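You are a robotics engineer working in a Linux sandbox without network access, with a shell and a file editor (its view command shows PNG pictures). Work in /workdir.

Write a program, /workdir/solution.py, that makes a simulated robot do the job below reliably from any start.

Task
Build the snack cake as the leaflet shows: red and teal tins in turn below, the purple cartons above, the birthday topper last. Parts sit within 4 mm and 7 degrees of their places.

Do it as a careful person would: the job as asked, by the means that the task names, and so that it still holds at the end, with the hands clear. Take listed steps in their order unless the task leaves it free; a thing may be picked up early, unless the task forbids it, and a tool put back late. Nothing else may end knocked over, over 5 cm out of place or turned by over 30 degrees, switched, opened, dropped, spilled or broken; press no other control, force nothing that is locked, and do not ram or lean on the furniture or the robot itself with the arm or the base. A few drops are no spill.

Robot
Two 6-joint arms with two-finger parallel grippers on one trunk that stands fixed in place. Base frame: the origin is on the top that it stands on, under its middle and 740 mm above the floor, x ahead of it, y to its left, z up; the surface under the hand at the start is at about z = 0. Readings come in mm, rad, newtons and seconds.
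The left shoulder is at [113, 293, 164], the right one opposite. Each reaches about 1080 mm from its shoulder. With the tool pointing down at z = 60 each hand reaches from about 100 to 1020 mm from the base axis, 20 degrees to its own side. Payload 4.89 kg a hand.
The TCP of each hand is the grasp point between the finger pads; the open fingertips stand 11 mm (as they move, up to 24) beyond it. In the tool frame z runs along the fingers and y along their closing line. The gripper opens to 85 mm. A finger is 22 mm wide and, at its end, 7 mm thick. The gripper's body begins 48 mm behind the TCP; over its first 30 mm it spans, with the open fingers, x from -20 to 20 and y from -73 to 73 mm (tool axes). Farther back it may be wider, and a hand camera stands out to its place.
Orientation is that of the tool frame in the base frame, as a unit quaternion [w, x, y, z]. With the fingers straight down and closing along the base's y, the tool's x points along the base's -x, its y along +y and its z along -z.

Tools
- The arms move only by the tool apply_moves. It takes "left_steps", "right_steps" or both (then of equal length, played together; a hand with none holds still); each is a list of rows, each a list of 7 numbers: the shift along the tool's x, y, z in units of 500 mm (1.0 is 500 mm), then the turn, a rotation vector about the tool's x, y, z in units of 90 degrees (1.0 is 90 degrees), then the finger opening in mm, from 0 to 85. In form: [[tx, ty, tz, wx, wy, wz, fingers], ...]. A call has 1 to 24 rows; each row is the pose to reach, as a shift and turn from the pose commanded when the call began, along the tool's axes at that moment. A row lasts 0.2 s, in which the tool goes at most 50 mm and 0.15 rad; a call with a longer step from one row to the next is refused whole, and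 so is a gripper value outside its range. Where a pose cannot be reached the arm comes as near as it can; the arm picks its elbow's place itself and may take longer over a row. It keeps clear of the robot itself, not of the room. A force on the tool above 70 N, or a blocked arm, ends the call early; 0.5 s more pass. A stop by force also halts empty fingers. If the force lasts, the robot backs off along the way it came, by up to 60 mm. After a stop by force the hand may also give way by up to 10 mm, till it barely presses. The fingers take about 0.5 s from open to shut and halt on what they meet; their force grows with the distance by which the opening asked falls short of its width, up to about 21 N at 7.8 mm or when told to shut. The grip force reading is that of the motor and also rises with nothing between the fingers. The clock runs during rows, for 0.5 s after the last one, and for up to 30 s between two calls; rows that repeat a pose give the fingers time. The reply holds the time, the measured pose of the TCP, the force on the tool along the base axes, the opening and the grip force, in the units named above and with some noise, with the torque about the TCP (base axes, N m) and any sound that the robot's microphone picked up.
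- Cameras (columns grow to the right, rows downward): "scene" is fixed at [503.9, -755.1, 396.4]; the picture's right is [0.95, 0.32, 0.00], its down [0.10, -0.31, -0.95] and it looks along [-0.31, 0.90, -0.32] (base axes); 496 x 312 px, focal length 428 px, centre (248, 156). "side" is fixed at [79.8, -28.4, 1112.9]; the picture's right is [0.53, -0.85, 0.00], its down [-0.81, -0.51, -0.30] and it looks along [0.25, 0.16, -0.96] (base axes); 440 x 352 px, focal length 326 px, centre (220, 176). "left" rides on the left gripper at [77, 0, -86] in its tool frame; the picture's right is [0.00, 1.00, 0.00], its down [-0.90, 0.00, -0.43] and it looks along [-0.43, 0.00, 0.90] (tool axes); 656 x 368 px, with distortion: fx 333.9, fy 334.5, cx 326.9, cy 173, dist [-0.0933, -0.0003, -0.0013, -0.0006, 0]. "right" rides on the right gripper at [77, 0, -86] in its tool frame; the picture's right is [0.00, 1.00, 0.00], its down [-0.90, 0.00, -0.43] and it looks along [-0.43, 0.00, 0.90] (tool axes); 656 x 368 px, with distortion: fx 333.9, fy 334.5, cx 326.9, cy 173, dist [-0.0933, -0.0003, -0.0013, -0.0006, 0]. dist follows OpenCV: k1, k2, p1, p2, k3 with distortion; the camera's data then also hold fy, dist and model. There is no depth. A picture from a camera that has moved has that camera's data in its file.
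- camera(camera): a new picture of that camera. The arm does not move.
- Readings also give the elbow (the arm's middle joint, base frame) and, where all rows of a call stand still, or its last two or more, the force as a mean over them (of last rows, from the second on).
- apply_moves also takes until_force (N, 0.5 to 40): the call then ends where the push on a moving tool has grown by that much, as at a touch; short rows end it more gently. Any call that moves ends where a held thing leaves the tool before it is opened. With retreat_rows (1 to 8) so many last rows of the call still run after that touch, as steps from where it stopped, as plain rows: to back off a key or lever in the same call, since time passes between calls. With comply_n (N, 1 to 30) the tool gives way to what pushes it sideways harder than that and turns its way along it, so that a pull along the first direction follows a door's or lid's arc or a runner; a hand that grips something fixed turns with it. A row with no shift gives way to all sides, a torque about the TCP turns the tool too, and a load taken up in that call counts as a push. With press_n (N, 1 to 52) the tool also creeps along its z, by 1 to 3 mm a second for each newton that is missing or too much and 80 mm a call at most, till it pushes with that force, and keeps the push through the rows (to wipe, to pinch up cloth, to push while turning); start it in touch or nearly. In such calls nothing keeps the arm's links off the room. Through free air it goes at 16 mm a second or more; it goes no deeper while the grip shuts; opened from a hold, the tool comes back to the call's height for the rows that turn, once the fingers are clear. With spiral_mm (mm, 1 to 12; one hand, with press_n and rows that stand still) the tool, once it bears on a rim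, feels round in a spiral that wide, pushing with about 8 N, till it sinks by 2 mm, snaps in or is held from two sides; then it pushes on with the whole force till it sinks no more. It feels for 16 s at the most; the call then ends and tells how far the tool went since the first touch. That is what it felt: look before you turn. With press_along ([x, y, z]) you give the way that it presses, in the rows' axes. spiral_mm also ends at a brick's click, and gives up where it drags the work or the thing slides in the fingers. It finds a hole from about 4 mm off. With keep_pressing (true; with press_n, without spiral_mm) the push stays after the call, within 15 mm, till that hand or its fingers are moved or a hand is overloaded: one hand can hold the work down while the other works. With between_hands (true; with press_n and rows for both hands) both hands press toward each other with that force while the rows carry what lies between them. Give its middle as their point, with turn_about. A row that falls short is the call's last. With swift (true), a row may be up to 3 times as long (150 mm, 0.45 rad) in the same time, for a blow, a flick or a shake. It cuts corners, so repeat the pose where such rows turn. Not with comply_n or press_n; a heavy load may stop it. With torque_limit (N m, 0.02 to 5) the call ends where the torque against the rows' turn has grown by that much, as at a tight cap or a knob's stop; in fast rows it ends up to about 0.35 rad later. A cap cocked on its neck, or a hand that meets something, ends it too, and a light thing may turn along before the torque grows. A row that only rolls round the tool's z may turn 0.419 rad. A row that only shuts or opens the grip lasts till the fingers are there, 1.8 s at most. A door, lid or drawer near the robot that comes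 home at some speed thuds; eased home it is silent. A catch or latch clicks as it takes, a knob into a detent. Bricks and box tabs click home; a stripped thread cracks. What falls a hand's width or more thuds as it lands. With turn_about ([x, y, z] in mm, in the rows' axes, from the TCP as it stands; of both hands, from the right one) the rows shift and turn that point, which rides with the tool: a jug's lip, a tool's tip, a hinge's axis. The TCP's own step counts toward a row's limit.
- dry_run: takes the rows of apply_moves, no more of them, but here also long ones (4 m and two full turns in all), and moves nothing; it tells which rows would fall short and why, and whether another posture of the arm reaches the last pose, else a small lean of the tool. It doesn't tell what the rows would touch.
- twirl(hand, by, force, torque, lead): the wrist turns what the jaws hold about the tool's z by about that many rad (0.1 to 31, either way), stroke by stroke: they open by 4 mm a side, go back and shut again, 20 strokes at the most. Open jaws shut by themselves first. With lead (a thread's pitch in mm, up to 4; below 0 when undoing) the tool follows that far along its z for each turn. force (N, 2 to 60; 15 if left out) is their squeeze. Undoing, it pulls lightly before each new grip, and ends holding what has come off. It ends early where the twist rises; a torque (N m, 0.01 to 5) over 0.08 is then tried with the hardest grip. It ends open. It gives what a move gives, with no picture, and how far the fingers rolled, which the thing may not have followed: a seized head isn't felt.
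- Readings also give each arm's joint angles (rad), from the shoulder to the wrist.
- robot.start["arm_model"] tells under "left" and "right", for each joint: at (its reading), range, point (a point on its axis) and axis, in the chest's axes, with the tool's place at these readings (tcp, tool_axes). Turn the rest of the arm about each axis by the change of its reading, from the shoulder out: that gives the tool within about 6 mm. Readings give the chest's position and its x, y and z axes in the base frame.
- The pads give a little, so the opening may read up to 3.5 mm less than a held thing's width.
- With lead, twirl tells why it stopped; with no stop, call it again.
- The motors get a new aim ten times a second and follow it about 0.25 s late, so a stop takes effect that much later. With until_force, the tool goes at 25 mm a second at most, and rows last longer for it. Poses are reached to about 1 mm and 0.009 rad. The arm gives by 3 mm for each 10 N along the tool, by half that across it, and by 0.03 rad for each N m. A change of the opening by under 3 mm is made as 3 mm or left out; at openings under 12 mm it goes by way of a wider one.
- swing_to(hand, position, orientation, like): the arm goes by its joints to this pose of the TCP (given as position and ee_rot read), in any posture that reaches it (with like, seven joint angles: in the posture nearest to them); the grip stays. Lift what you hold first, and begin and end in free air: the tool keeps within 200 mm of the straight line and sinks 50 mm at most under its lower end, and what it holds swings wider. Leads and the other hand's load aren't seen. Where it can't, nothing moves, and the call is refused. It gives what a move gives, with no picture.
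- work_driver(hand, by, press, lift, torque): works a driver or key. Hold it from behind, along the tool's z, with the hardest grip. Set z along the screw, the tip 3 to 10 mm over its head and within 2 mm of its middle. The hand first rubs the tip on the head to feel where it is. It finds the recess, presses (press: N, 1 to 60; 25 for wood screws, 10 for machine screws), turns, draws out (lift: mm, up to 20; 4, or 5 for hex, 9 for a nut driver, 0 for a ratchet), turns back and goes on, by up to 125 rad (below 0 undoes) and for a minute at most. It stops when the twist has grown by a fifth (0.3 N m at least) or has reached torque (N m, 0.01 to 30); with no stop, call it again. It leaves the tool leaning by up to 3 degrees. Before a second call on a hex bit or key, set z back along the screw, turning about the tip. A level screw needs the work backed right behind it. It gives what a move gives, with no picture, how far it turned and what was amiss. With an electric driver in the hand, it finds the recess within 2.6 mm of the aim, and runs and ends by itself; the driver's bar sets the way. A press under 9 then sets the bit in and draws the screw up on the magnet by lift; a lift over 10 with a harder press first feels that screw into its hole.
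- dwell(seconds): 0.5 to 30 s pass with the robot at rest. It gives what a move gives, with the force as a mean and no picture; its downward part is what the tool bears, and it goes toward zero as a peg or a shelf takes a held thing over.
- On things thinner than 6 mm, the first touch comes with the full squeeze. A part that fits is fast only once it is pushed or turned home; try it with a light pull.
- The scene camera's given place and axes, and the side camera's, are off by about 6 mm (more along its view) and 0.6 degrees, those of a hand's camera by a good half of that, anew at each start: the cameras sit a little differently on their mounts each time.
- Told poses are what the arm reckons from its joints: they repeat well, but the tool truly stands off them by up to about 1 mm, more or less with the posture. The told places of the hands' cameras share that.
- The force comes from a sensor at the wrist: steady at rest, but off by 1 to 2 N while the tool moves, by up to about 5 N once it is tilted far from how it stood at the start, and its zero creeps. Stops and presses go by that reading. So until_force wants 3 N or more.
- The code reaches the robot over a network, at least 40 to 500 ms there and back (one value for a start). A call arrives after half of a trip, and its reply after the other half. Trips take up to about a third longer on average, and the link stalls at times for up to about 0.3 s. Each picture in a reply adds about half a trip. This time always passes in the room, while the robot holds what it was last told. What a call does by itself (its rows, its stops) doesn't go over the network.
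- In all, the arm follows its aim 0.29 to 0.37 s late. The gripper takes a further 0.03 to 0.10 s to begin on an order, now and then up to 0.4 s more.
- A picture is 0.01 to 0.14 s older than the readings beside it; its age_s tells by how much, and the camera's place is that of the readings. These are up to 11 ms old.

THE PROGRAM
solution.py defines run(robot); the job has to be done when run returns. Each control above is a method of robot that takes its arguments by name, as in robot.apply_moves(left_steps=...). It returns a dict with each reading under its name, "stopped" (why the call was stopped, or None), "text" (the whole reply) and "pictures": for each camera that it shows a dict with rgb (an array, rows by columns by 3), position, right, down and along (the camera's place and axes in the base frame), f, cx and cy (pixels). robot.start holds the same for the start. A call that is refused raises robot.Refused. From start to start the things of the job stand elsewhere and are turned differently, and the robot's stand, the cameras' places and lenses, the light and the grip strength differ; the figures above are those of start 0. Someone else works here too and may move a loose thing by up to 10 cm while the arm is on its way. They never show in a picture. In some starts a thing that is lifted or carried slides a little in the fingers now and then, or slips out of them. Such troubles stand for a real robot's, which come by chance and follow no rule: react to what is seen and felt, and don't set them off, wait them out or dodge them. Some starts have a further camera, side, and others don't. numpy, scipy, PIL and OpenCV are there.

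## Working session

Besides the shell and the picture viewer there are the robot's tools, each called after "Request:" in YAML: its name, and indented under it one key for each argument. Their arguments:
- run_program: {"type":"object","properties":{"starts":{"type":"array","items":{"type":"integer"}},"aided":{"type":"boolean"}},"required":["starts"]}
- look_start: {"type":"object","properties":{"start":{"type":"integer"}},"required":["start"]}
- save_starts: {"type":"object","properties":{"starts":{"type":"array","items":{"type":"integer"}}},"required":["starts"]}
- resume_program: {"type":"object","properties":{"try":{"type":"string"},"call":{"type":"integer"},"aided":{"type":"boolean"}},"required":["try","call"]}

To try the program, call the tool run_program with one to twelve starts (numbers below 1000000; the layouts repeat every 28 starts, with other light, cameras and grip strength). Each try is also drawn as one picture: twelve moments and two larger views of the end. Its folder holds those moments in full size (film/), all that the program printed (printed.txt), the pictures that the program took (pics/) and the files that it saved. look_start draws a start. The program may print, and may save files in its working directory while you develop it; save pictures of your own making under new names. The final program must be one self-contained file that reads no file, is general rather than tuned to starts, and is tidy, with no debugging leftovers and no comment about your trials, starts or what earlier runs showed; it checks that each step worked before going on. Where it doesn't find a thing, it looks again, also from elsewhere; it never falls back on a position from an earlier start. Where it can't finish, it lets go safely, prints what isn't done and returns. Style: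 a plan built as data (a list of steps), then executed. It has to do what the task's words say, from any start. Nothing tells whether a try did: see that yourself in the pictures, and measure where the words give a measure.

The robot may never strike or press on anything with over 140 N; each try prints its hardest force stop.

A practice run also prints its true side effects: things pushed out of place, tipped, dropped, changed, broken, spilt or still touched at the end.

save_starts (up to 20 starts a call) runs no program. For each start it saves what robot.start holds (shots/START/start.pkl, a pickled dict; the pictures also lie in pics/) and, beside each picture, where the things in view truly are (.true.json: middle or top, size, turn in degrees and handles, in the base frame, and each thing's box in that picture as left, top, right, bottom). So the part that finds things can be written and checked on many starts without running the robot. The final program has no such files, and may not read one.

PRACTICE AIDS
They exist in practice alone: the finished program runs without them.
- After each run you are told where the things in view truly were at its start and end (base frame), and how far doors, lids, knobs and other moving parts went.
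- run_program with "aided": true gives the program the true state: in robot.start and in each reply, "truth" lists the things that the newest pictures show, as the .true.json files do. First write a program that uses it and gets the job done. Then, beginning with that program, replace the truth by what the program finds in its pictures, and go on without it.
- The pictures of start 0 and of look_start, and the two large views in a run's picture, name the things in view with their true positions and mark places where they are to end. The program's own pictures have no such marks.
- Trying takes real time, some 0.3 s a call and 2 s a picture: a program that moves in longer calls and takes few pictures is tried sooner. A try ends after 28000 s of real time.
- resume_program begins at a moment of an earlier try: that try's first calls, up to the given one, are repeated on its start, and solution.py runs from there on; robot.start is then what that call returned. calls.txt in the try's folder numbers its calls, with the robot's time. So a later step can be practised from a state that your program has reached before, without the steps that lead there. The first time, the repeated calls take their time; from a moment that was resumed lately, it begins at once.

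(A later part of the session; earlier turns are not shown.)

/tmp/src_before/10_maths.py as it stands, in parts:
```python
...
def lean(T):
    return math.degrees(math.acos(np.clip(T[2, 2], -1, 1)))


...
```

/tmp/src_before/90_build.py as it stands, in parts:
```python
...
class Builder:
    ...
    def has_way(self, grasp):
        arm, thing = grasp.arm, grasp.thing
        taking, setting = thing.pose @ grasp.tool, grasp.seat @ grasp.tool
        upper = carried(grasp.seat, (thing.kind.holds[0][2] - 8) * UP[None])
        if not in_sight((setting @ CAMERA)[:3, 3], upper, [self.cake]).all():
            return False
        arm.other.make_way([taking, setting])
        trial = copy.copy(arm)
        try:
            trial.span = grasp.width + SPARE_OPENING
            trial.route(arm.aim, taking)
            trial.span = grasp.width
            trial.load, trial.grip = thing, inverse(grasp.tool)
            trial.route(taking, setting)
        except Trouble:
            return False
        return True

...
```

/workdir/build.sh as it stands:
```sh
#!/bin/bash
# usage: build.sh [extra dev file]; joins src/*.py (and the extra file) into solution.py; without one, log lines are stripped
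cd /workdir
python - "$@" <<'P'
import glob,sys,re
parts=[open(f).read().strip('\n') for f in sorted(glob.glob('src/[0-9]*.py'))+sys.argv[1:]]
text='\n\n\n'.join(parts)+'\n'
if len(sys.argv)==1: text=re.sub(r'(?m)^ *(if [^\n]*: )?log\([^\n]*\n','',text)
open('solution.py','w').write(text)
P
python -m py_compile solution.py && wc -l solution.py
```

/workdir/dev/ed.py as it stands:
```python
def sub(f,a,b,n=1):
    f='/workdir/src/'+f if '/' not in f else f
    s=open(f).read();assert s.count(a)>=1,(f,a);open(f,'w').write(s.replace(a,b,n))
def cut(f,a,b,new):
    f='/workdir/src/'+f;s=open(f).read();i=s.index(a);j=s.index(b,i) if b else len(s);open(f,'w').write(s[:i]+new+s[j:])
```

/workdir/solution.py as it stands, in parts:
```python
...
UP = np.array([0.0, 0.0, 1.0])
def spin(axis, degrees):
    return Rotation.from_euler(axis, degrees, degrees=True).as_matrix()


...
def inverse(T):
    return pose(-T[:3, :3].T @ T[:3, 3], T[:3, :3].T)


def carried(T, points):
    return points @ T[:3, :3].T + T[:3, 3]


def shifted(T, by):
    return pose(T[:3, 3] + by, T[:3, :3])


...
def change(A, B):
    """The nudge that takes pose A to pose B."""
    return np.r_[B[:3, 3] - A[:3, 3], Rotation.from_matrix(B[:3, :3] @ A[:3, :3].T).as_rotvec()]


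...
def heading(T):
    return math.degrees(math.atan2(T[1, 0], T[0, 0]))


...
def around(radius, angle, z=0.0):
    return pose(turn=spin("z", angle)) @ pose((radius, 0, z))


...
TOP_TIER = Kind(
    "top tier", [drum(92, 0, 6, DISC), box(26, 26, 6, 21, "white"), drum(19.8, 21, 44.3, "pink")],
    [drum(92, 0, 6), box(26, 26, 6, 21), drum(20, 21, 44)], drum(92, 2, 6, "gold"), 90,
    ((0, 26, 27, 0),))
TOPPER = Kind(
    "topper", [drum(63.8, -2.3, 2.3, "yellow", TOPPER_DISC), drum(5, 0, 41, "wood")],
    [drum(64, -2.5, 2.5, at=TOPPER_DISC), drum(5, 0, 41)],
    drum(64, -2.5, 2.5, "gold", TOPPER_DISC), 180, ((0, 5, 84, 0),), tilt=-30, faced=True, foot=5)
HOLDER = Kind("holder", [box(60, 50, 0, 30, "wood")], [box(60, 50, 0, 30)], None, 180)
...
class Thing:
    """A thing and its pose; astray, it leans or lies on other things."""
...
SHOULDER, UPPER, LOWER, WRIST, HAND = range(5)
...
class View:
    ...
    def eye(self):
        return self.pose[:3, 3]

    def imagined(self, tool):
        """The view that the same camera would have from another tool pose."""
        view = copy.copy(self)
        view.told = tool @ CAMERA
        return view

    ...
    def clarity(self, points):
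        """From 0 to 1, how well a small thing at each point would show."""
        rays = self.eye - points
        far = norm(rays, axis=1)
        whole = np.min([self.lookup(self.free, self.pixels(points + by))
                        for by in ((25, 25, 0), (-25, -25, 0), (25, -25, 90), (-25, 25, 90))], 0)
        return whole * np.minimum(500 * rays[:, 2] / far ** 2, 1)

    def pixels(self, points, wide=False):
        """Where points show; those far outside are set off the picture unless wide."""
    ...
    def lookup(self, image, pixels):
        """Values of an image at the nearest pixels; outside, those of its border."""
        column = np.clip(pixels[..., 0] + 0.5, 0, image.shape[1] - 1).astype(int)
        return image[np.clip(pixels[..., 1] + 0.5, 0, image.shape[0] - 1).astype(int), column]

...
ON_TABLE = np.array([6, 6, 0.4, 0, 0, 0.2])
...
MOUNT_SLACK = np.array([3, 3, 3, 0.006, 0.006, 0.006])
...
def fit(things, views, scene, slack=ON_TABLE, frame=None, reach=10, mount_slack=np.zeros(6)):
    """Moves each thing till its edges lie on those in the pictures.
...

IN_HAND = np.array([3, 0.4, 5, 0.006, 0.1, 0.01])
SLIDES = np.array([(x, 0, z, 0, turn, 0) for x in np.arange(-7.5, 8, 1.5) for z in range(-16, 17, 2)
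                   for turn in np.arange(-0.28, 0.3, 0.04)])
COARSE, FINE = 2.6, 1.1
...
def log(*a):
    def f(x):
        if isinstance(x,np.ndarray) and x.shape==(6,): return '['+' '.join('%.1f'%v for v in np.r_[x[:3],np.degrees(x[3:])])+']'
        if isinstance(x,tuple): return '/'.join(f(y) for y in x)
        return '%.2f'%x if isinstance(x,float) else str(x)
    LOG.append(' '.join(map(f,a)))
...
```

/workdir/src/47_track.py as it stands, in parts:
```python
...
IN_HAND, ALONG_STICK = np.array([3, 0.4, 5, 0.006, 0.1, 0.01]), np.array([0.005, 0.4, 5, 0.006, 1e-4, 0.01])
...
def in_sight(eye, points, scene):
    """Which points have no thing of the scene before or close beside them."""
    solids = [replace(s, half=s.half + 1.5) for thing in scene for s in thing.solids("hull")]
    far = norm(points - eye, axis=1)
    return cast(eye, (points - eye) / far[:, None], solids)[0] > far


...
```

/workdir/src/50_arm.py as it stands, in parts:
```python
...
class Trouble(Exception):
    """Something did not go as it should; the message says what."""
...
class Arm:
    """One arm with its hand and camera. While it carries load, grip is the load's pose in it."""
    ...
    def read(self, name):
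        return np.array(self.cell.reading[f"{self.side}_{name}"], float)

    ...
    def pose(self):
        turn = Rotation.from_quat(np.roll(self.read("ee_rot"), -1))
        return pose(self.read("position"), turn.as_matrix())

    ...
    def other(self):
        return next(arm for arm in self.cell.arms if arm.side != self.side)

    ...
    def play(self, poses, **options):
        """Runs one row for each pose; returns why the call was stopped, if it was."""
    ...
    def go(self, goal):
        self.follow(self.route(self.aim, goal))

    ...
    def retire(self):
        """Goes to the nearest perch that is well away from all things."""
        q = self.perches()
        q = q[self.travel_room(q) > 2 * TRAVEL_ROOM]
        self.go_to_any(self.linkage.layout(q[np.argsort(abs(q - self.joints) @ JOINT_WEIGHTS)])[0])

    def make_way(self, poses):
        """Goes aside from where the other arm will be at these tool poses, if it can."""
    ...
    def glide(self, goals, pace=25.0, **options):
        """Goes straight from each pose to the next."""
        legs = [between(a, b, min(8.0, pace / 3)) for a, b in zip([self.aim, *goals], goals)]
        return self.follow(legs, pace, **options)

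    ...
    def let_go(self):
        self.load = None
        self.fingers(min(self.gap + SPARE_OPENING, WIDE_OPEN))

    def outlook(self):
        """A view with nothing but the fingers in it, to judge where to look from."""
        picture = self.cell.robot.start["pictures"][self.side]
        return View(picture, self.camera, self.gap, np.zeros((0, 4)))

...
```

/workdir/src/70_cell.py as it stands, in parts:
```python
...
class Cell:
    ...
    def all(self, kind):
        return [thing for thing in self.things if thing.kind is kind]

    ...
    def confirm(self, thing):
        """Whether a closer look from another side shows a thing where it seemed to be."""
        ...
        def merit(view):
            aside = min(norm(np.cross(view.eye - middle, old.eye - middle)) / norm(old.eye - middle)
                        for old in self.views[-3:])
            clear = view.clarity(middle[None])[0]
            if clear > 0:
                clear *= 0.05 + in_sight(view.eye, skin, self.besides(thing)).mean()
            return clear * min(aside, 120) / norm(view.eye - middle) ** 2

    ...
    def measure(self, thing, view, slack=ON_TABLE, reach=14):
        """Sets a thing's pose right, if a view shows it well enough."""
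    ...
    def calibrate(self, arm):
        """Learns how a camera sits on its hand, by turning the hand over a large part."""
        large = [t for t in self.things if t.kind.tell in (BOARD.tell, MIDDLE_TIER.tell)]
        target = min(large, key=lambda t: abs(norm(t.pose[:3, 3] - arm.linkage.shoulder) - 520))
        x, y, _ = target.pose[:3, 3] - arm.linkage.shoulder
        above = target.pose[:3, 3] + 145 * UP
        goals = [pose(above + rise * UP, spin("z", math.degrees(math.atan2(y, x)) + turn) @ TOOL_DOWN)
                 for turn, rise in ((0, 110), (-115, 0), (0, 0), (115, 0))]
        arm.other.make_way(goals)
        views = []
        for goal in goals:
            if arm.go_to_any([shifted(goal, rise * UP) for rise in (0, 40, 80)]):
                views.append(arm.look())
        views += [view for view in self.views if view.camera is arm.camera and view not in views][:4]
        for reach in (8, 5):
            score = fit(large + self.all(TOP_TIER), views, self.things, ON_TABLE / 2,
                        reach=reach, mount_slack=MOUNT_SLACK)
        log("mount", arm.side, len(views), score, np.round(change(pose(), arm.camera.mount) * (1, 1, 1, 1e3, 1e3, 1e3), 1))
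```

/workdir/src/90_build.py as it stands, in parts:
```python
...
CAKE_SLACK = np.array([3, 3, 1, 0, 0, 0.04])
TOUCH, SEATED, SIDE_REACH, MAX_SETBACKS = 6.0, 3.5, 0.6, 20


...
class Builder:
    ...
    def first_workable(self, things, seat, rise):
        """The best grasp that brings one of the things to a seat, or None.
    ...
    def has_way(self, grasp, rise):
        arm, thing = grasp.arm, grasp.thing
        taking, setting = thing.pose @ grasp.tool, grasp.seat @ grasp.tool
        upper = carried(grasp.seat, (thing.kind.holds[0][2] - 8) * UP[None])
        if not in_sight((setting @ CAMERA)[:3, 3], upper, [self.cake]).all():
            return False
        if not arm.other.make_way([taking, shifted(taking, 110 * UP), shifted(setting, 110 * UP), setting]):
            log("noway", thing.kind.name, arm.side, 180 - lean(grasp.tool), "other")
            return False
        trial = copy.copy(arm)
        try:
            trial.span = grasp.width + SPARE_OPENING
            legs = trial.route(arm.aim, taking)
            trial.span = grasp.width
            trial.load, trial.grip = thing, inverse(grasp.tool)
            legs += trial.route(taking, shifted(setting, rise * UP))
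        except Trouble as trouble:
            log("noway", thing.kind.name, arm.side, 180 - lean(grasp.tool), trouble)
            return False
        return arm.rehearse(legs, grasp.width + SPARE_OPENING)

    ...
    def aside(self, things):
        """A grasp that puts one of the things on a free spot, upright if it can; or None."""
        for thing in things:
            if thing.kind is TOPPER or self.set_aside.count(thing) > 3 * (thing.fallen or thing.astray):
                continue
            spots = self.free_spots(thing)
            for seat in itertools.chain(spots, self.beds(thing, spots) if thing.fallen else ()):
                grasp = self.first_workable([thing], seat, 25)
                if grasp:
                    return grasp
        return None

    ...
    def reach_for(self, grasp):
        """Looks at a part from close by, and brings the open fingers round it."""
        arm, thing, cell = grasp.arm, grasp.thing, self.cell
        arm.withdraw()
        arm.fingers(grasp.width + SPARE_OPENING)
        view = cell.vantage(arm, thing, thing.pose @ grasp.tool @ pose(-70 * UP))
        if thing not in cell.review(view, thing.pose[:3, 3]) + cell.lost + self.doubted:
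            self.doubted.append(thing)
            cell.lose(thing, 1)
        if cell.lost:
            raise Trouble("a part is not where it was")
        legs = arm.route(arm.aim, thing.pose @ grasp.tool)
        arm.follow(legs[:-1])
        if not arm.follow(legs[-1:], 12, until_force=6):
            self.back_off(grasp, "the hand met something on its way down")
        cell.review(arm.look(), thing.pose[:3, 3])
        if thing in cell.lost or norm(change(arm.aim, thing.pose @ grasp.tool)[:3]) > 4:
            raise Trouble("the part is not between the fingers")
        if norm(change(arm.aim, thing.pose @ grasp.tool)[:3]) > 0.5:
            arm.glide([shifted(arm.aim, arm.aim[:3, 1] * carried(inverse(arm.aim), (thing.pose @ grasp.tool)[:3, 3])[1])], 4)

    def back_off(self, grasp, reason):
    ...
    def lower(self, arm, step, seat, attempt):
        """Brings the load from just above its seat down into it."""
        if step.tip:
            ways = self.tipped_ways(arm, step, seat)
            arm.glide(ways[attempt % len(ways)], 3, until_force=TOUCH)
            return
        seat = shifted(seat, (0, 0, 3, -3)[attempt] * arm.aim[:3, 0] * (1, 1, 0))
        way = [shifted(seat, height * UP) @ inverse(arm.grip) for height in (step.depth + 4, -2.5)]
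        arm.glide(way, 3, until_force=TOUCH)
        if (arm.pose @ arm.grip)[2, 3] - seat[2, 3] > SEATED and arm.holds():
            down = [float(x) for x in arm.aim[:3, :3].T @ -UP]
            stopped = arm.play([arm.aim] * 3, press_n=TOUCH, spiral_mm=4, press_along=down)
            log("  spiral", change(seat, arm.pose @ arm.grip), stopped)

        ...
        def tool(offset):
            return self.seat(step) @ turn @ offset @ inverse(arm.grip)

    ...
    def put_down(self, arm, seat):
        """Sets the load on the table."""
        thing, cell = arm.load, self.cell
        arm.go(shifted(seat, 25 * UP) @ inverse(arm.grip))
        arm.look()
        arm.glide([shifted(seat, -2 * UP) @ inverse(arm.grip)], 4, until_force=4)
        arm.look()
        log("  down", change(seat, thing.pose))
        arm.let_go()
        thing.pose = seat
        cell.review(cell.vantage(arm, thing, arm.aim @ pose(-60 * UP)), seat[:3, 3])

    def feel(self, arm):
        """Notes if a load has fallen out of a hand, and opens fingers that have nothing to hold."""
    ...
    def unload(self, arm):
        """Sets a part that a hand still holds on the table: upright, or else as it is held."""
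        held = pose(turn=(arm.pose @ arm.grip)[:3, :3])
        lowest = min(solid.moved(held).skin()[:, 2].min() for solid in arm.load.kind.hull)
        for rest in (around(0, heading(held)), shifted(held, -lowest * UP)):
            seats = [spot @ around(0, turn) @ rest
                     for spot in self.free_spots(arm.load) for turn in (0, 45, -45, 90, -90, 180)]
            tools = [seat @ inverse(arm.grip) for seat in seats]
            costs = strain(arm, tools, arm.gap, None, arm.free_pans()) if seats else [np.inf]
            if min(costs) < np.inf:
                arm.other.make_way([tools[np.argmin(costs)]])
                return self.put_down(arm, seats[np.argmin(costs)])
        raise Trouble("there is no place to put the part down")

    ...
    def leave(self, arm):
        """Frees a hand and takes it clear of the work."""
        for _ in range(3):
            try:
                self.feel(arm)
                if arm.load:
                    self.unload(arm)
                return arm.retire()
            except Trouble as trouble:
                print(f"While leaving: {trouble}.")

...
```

```bash
cd /workdir/dev && python - <<'E'
from ed import sub,cut
sub('50_arm.py','''    def outlook(self):''','''    def sink(self):
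        """Lowers the load straight down till it rests on something, and lets it go."""
        self.glide([shifted(self.aim, -self.aim[2, 3] * UP)], 8, until_force=4)
        self.let_go()

    def outlook(self):''')
sub('90_build.py','''        for _ in range(3):
            try:
                self.feel(arm)
                if arm.load:
                    self.unload(arm)
                return arm.retire()
            except Trouble as trouble:''','''        for set_down in (self.unload, self.unload, Arm.sink):
            try:
                self.feel(arm)
                if arm.load:
                    set_down(arm)
                return arm.retire()
            except SETBACKS as trouble:''')
sub('90_build.py','''            except Trouble as trouble:
                log("TROUBLE", trouble)''','''            except SETBACKS as trouble:
                log("TROUBLE", trouble, traceback.format_exc()[-600:] * (type(trouble) is not Trouble))''')
sub('90_build.py','''TOUCH, SEATED, SIDE_REACH, MAX_SETBACKS = 6.0, 3.5, 0.6, 20
''','''TOUCH, SEATED, HOVER, SIDE_REACH = 6.0, 3.5, 33.0, 0.6
SETBACKS, MAX_SETBACKS = (Trouble, ValueError, cv2.error), 20
''')
sub('90_build.py','self.first_workable([thing], seat, 25)','self.first_workable([thing], seat, HOVER)')
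sub('90_build.py','arm.go(shifted(seat, 25 * UP) @ inverse(arm.grip))','arm.go(shifted(seat, HOVER * UP) @ inverse(arm.grip))')
sub('90_build.py','''        """Sets a part that a hand still holds on the table: upright, or else as it is held."""
''','''        """Sets a part that a hand still holds on the table: upright, or else as it is held."""
        if arm.load.kind is TOPPER and self.cell.all(HOLDER):
            return self.put_down(arm, shifted(self.cell.all(HOLDER)[0].pose, TOPPER.foot * UP))
''')
sub('90_build.py','''        if thing in cell.lost or norm(change(arm.aim, thing.pose @ grasp.tool)[:3]) > 4:
            raise Trouble("the part is not between the fingers")
        if norm(change(arm.aim, thing.pose @ grasp.tool)[:3]) > 0.5:
            arm.glide([shifted(arm.aim, arm.aim[:3, 1] * carried(inverse(arm.aim), (thing.pose @ grasp.tool)[:3, 3])[1])], 4)
''','''        off = (inverse(arm.aim) @ thing.pose @ grasp.tool)[:3, 3]
        if thing in cell.lost or norm(off) > 4:
            raise Trouble("the part is not between the fingers")
        if norm(off) > 0.5:
            arm.glide([arm.aim @ pose((0, off[1], 0))], 4)
''')
sub('90_build.py','''            stopped = arm.play([arm.aim] * 3, press_n=TOUCH, spiral_mm=4, press_along=down)
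            log("  spiral", change(seat, arm.pose @ arm.grip), stopped)''','''            arm.play([arm.aim] * 3, press_n=TOUCH, spiral_mm=4, press_along=down)
            log("  spiral", change(seat, arm.pose @ arm.grip), self.cell.reading["stopped"])''')
sub('70_cell.py','''            score = fit(large + self.all(TOP_TIER), views, self.things, ON_TABLE / 2,
                        reach=reach, mount_slack=MOUNT_SLACK)
        log("mount", arm.side, len(views), score, ''','''            fit(large + self.all(TOP_TIER), views, self.things, ON_TABLE / 2,
                reach=reach, mount_slack=MOUNT_SLACK)
        log("mount", arm.side, len(views), ''')
E
cd .. && ./build.sh && awk 'length>105{print FILENAME":"NR": "length": "$0}' solution.py | cut -c1-170; python -m pyflakes solution.py 2>&1 | head; cat dev/sum.py
```

```text
2121 solution.py
solution.py:753: 109:     column, row = np.clip(view.pixels(view.eye + 100 * rays[same]), 0, np.array(view.free.shape[::-1]) - 1).T
solution.py:785: 112:             thing = Thing(kind, poses[0] @ pose(turn=spin("y", flip) @ spin("z", turn)) @ inverse(middle), True)
solution.py:829: 108: IN_HAND, ALONG_STICK = np.array([3, 0.4, 5, 0.006, 0.1, 0.01]), np.array([0.005, 0.4, 5, 0.006, 1e-4, 0.01])
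solution.py:840: 110:                     / (cv2.GaussianBlur(free, (0, 0), size)[..., None] + 1e-3) for size in (blur, 2.5 * blur))
solution.py:865: 106:     steps = norm(ndimage.gaussian_filter1d(colours, 3, axis=0, order=1).reshape(len(heights), -1), axis=1)
solution.py:885: 115:         self.slack = np.kron(np.eye(2), tool[:3, :3].T) * ALONG_STICK if thing.kind is TOPPER else np.diag(IN_HAND)
solution.py:891: 110:         points = points[in_sight(view.eye, points, scene) & (view.lookup(view.free, view.pixels(points)) > 0)]
solution.py:1042: 107:         for body, far in ((self.cell.fixtures + other, limb >= UPPER), (self.linkage.foot, limb >= WRIST)):
solution.py:1353: 107:     for (turn, width, height, aside), lean_by, back in itertools.product(kind.holds, {tilt, -tilt}, backs):
solution.py:1468: 107:             found = next((seen for seen in sightings if seen and (not fallen or self.confirm(seen))), None)
solution.py:1495: 114:             q = self.random.uniform((low, -0.8, 1.2, -0.7, 1.05, -2.4), (high, 0.4, 2.3, 0.7, 2.1, 2.4), (500, 6))
solution.py:1500: 111:                 own.append((merit(outlook.imagined(goal)) / (1200 * bool(arm.load) + 400 + travel), arm, goal))
solution.py:1514: 106:         interest *= 1 - 0.7 * view.clarity(spots) - 0.2 * arm.outlook().imagined(view.tool).clarity(spots)
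solution.py:1614: 109:             if near is not None and norm((thing.pose[:3, 3] - near)[:2]) < 150 and self.measure(thing, view):
solution.py:1723: 108:         return self.cake.pose @ base @ step.seat @ around(0, -np.clip(heading(base), -step.play, step.play))
solution.py:1759: 108:         if not arm.other.make_way([taking, shifted(taking, 110 * UP), shifted(setting, 110 * UP), setting]):
solution.py:1937: 113:         stages = ((-2.5, rim + 4.5, 1), (-2.5, rim - 1.5, 1), (1.3, rim - 2.5, 1), (1, rim - 4, 0), (0, -1.5, 0))
solution.py:1939: 107:                              Rotation.from_rotvec(share * step.tip * np.cross(UP, side), True).as_matrix())
python3.13: No module named pyflakes
import sys,glob,re
for d in sorted(sum((glob.glob(f'/workdir/runs/{int(a):03d}_*') if a.isdigit() else ['/workdir/runs/'+a] for a in sys.argv[1:]),[])):
    try: L=open(d+'/log.txt').read().split('\n')
    except OSError: print(d,'no log');continue
    o=[d.split('/')[-1]]
    for l in L:
        n=re.findall(r'#(\d+)',l);l=re.sub(r' ?#\d+','',l);w=l.split()
        if not w: continue
        if w[0]=='strength': o.append(l[9:])
        elif w[0]=='==': o.append(f"| {w[1][:3]}{w[2][:2] if w[1]=='top' else ''}{'' if w[-5]=='True' else '>'}{w[-4][0].upper()}{float(w[-2]):.0f}".replace('L0','L').replace('R0','R'))
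        elif w[0]=='noway' and w[1] in('dry','refused'): o.append('(dry'+''.join(re.findall(r'short: row ([\d, ]+)',l))[:12].strip()+'/'+''.join(w[2:3])+')')
        elif w[0]=='TROUBLE': o.append('['+l[8:70]+f' @{last}]')
        elif w[0]=='in':
            v=[float(x) for x in re.search(r'\[(.*?)\]',l)[1].split()]
            if v[2]>2 or max(map(abs,v[3:5]))>3: o.append(f'miss({v[2]:.0f},{max(map(abs,v[3:5])):.0f}d@{last})')
        elif w[0]=='load':
            v=[float(x) for x in re.search(r'\[(.*?)\]',l)[1].split()]
            if float(w[1])<.4 or max(map(abs,v))>2.5: o.append(f'~{w[1]}({v[0]:.0f},{v[1]:.0f},{v[2]:.0f},{max(map(abs,v[3:])):.0f}d)')
        elif w[0] in('PROBE','gone','Traceback','END') or 'Error' in w[0]: o.append('\n'*(w[0]=='PROBE')+l[:150])
        if n: last=n[-1]
    print(*o)
```

```bash
cd /workdir/dev && python - <<'E'
from ed import sub,cut
sub('45_find.py','''    column, row = np.clip(view.pixels(view.eye + 100 * rays[same]), 0, np.array(view.free.shape[::-1]) - 1).T
''','''    corner = np.array(view.free.shape[::-1]) - 1
    column, row = np.clip(view.pixels(view.eye + 100 * rays[same]), 0, corner).T
''')
sub('45_find.py','''            thing = Thing(kind, poses[0] @ pose(turn=spin("y", flip) @ spin("z", turn)) @ inverse(middle), True)
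''','''            turned = pose(turn=spin("y", flip) @ spin("z", turn))
            thing = Thing(kind, poses[0] @ turned @ inverse(middle), astray=True)
''')
sub('47_track.py','''IN_HAND, ALONG_STICK = np.array([3, 0.4, 5, 0.006, 0.1, 0.01]), np.array([0.005, 0.4, 5, 0.006, 1e-4, 0.01])
''','''IN_HAND = np.array([3, 0.4, 5, 0.006, 0.1, 0.01])
ALONG_STICK = np.array([0.005, 0.4, 5, 0.006, 1e-4, 0.01])
''')
sub('47_track.py','''                    / (cv2.GaussianBlur(free, (0, 0), size)[..., None] + 1e-3) for size in (blur, 2.5 * blur))
''','''                    / (cv2.GaussianBlur(free, (0, 0), size)[..., None] + 1e-3)
                    for size in (blur, 2.5 * blur))
''')
sub('47_track.py','''    steps = norm(ndimage.gaussian_filter1d(colours, 3, axis=0, order=1).reshape(len(heights), -1), axis=1)
''','''    steps = norm(ndimage.gaussian_filter1d(colours, 3, axis=0, order=1), axis=(1, 2))
''')
sub('47_track.py','''        self.slack = np.kron(np.eye(2), tool[:3, :3].T) * ALONG_STICK if thing.kind is TOPPER else np.diag(IN_HAND)
''','''        self.slack = np.diag(IN_HAND)
        if thing.kind is TOPPER:
            self.slack = np.kron(np.eye(2), tool[:3, :3].T) * ALONG_STICK
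''')
sub('47_track.py','''        points = points[in_sight(view.eye, points, scene) & (view.lookup(view.free, view.pixels(points)) > 0)]
''','''        points = points[view.lookup(view.free, view.pixels(points)) > 0]
        points = points[in_sight(view.eye, points, scene)]
''')
sub('50_arm.py','''        for body, far in ((self.cell.fixtures + other, limb >= UPPER), (self.linkage.foot, limb >= WRIST)):
''','''        for body, first in ((self.cell.fixtures + other, UPPER), (self.linkage.foot, WRIST)):
            far = limb >= first
''')
sub('60_grips.py','''    for (turn, width, height, aside), lean_by, back in itertools.product(kind.holds, {tilt, -tilt}, backs):
''','''    for hold, lean_by, back in itertools.product(kind.holds, {tilt, -tilt}, backs):
        turn, width, height, aside = hold
''')
sub('70_cell.py','''            found = next((seen for seen in sightings if seen and (not fallen or self.confirm(seen))), None)
''','''            found = next((s for s in sightings if s and (not fallen or self.confirm(s))), None)
''')
sub('70_cell.py','''            q = self.random.uniform((low, -0.8, 1.2, -0.7, 1.05, -2.4), (high, 0.4, 2.3, 0.7, 2.1, 2.4), (500, 6))
''','''            q = self.random.uniform((low, -0.8, 1.2, -0.7, 1.05, -2.4),
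                                    (high, 0.4, 2.3, 0.7, 2.1, 2.4), (500, 6))
''')
sub('70_cell.py','''                own.append((merit(outlook.imagined(goal)) / (1200 * bool(arm.load) + 400 + travel), arm, goal))
''','''                effort = 1200 * bool(arm.load) + 400 + travel
                own.append((merit(outlook.imagined(goal)) / effort, arm, goal))
''')
sub('70_cell.py','''        interest *= 1 - 0.7 * view.clarity(spots) - 0.2 * arm.outlook().imagined(view.tool).clarity(spots)
''','''        hoped = arm.outlook().imagined(view.tool).clarity(spots)
        interest *= 1 - 0.7 * view.clarity(spots) - 0.2 * hoped
''')
sub('70_cell.py','''            if near is not None and norm((thing.pose[:3, 3] - near)[:2]) < 150 and self.measure(thing, view):
''','''            close = near is not None and norm((thing.pose[:3, 3] - near)[:2]) < 150
            if close and self.measure(thing, view):
''')
sub('90_build.py','''        return self.cake.pose @ base @ step.seat @ around(0, -np.clip(heading(base), -step.play, step.play))
''','''        squaring = around(0, -np.clip(heading(base), -step.play, step.play))
        return self.cake.pose @ base @ step.seat @ squaring
''')
sub('90_build.py','''        if not arm.other.make_way([taking, shifted(taking, 110 * UP), shifted(setting, 110 * UP), setting]):
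''','''        above = [shifted(at, 110 * UP) for at in (taking, setting)]
        if not arm.other.make_way([taking, *above, setting]):
''')
sub('90_build.py','''        stages = ((-2.5, rim + 4.5, 1), (-2.5, rim - 1.5, 1), (1.3, rim - 2.5, 1), (1, rim - 4, 0), (0, -1.5, 0))
        ways = [[seat @ pose(side * (foot.half + out) + height * UP,
                             Rotation.from_rotvec(share * step.tip * np.cross(UP, side), True).as_matrix())
                 @ pose(-side * foot.half) @ inverse(arm.grip) for out, height, share in stages]
                for side in sides]
''','''        stages = ((-2.5, rim + 4.5, step.tip), (-2.5, rim - 1.5, step.tip), (1.3, rim - 2.5, step.tip),
                  (1, rim - 4, 0), (0, -1.5, 0))
        ways = [[seat @ pose(side * (foot.half + out) + height * UP,
                             Rotation.from_rotvec(tip * np.cross(UP, side), True).as_matrix())
                 @ pose(-side * foot.half) @ inverse(arm.grip) for out, height, tip in stages]
                for side in sides]
''')
E
cd .. && ./build.sh && cat > dev/lint.py <<'E'
import ast,re,collections
s=open('/workdir/solution.py').read();t=ast.parse(s)
words=collections.Counter(re.findall(r'[A-Za-z_]\w*',s))
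for n in ast.walk(t):
    if isinstance(n,(ast.FunctionDef,ast.ClassDef)) and words[n.name]<2: print('unused def',n.name)
    if isinstance(n,ast.FunctionDef):
        st={x.id for x in ast.walk(n) if isinstance(x,ast.Name) and isinstance(x.ctx,ast.Store)}|{x.name for x in ast.walk(n) if isinstance(x,ast.ExceptHandler) and x.name}|{a.arg for a in n.args.args}
        ld={x.id for x in ast.walk(n) if isinstance(x,ast.Name) and isinstance(x.ctx,ast.Load)}
        for v in st-ld-{'_','self'}: print('unused local',n.name,v)
for n in t.body:
    if isinstance(n,ast.Assign):
        for x in ast.walk(n):
            if isinstance(x,ast.Name) and isinstance(x.ctx,ast.Store) and words[x.id]<2: print('unused global',x.id)
for a in set(re.findall(r'self\.(\w+)',s)):
    if words[a]<2: print('unused attr',a)
import builtins
known={x.id for x in ast.walk(t) if isinstance(x,ast.Name) and isinstance(x.ctx,ast.Store)}|{x.name for x in ast.walk(t) if isinstance(x,(ast.FunctionDef,ast.ClassDef,ast.ExceptHandler))}|{x.arg for x in ast.walk(t) if isinstance(x,ast.arg)}|{x.asname or x.name for x in ast.walk(t) if isinstance(x,ast.alias)}|set(dir(builtins))
print('undefined',{x.id for x in ast.walk(t) if isinstance(x,ast.Name)}-known)
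for i,l in enumerate(s.split('\n')):
    if len(l)>105: print(i+1,len(l))
E
python dev/lint.py; ./build.sh dev/x_aid.py
```

```text
2137 solution.py
unused def run
unused local has_way trouble
undefined set()
2211 solution.py
```

```bash
cd /workdir/dev && python - <<'E'
from ed import sub,cut
sub('90_build.py','''        except Trouble as trouble:
            log("noway", thing.kind.name, arm.side, 180 - lean(grasp.tool), trouble)''','''        except Trouble:
            log("noway", thing.kind.name, arm.side, 180 - lean(grasp.tool), __import__("sys").exc_info()[1])''')
E
cd .. && ./build.sh && python dev/lint.py && ./build.sh dev/x_aid.py
```

```text
2137 solution.py
unused def run
undefined set()
2211 solution.py
```

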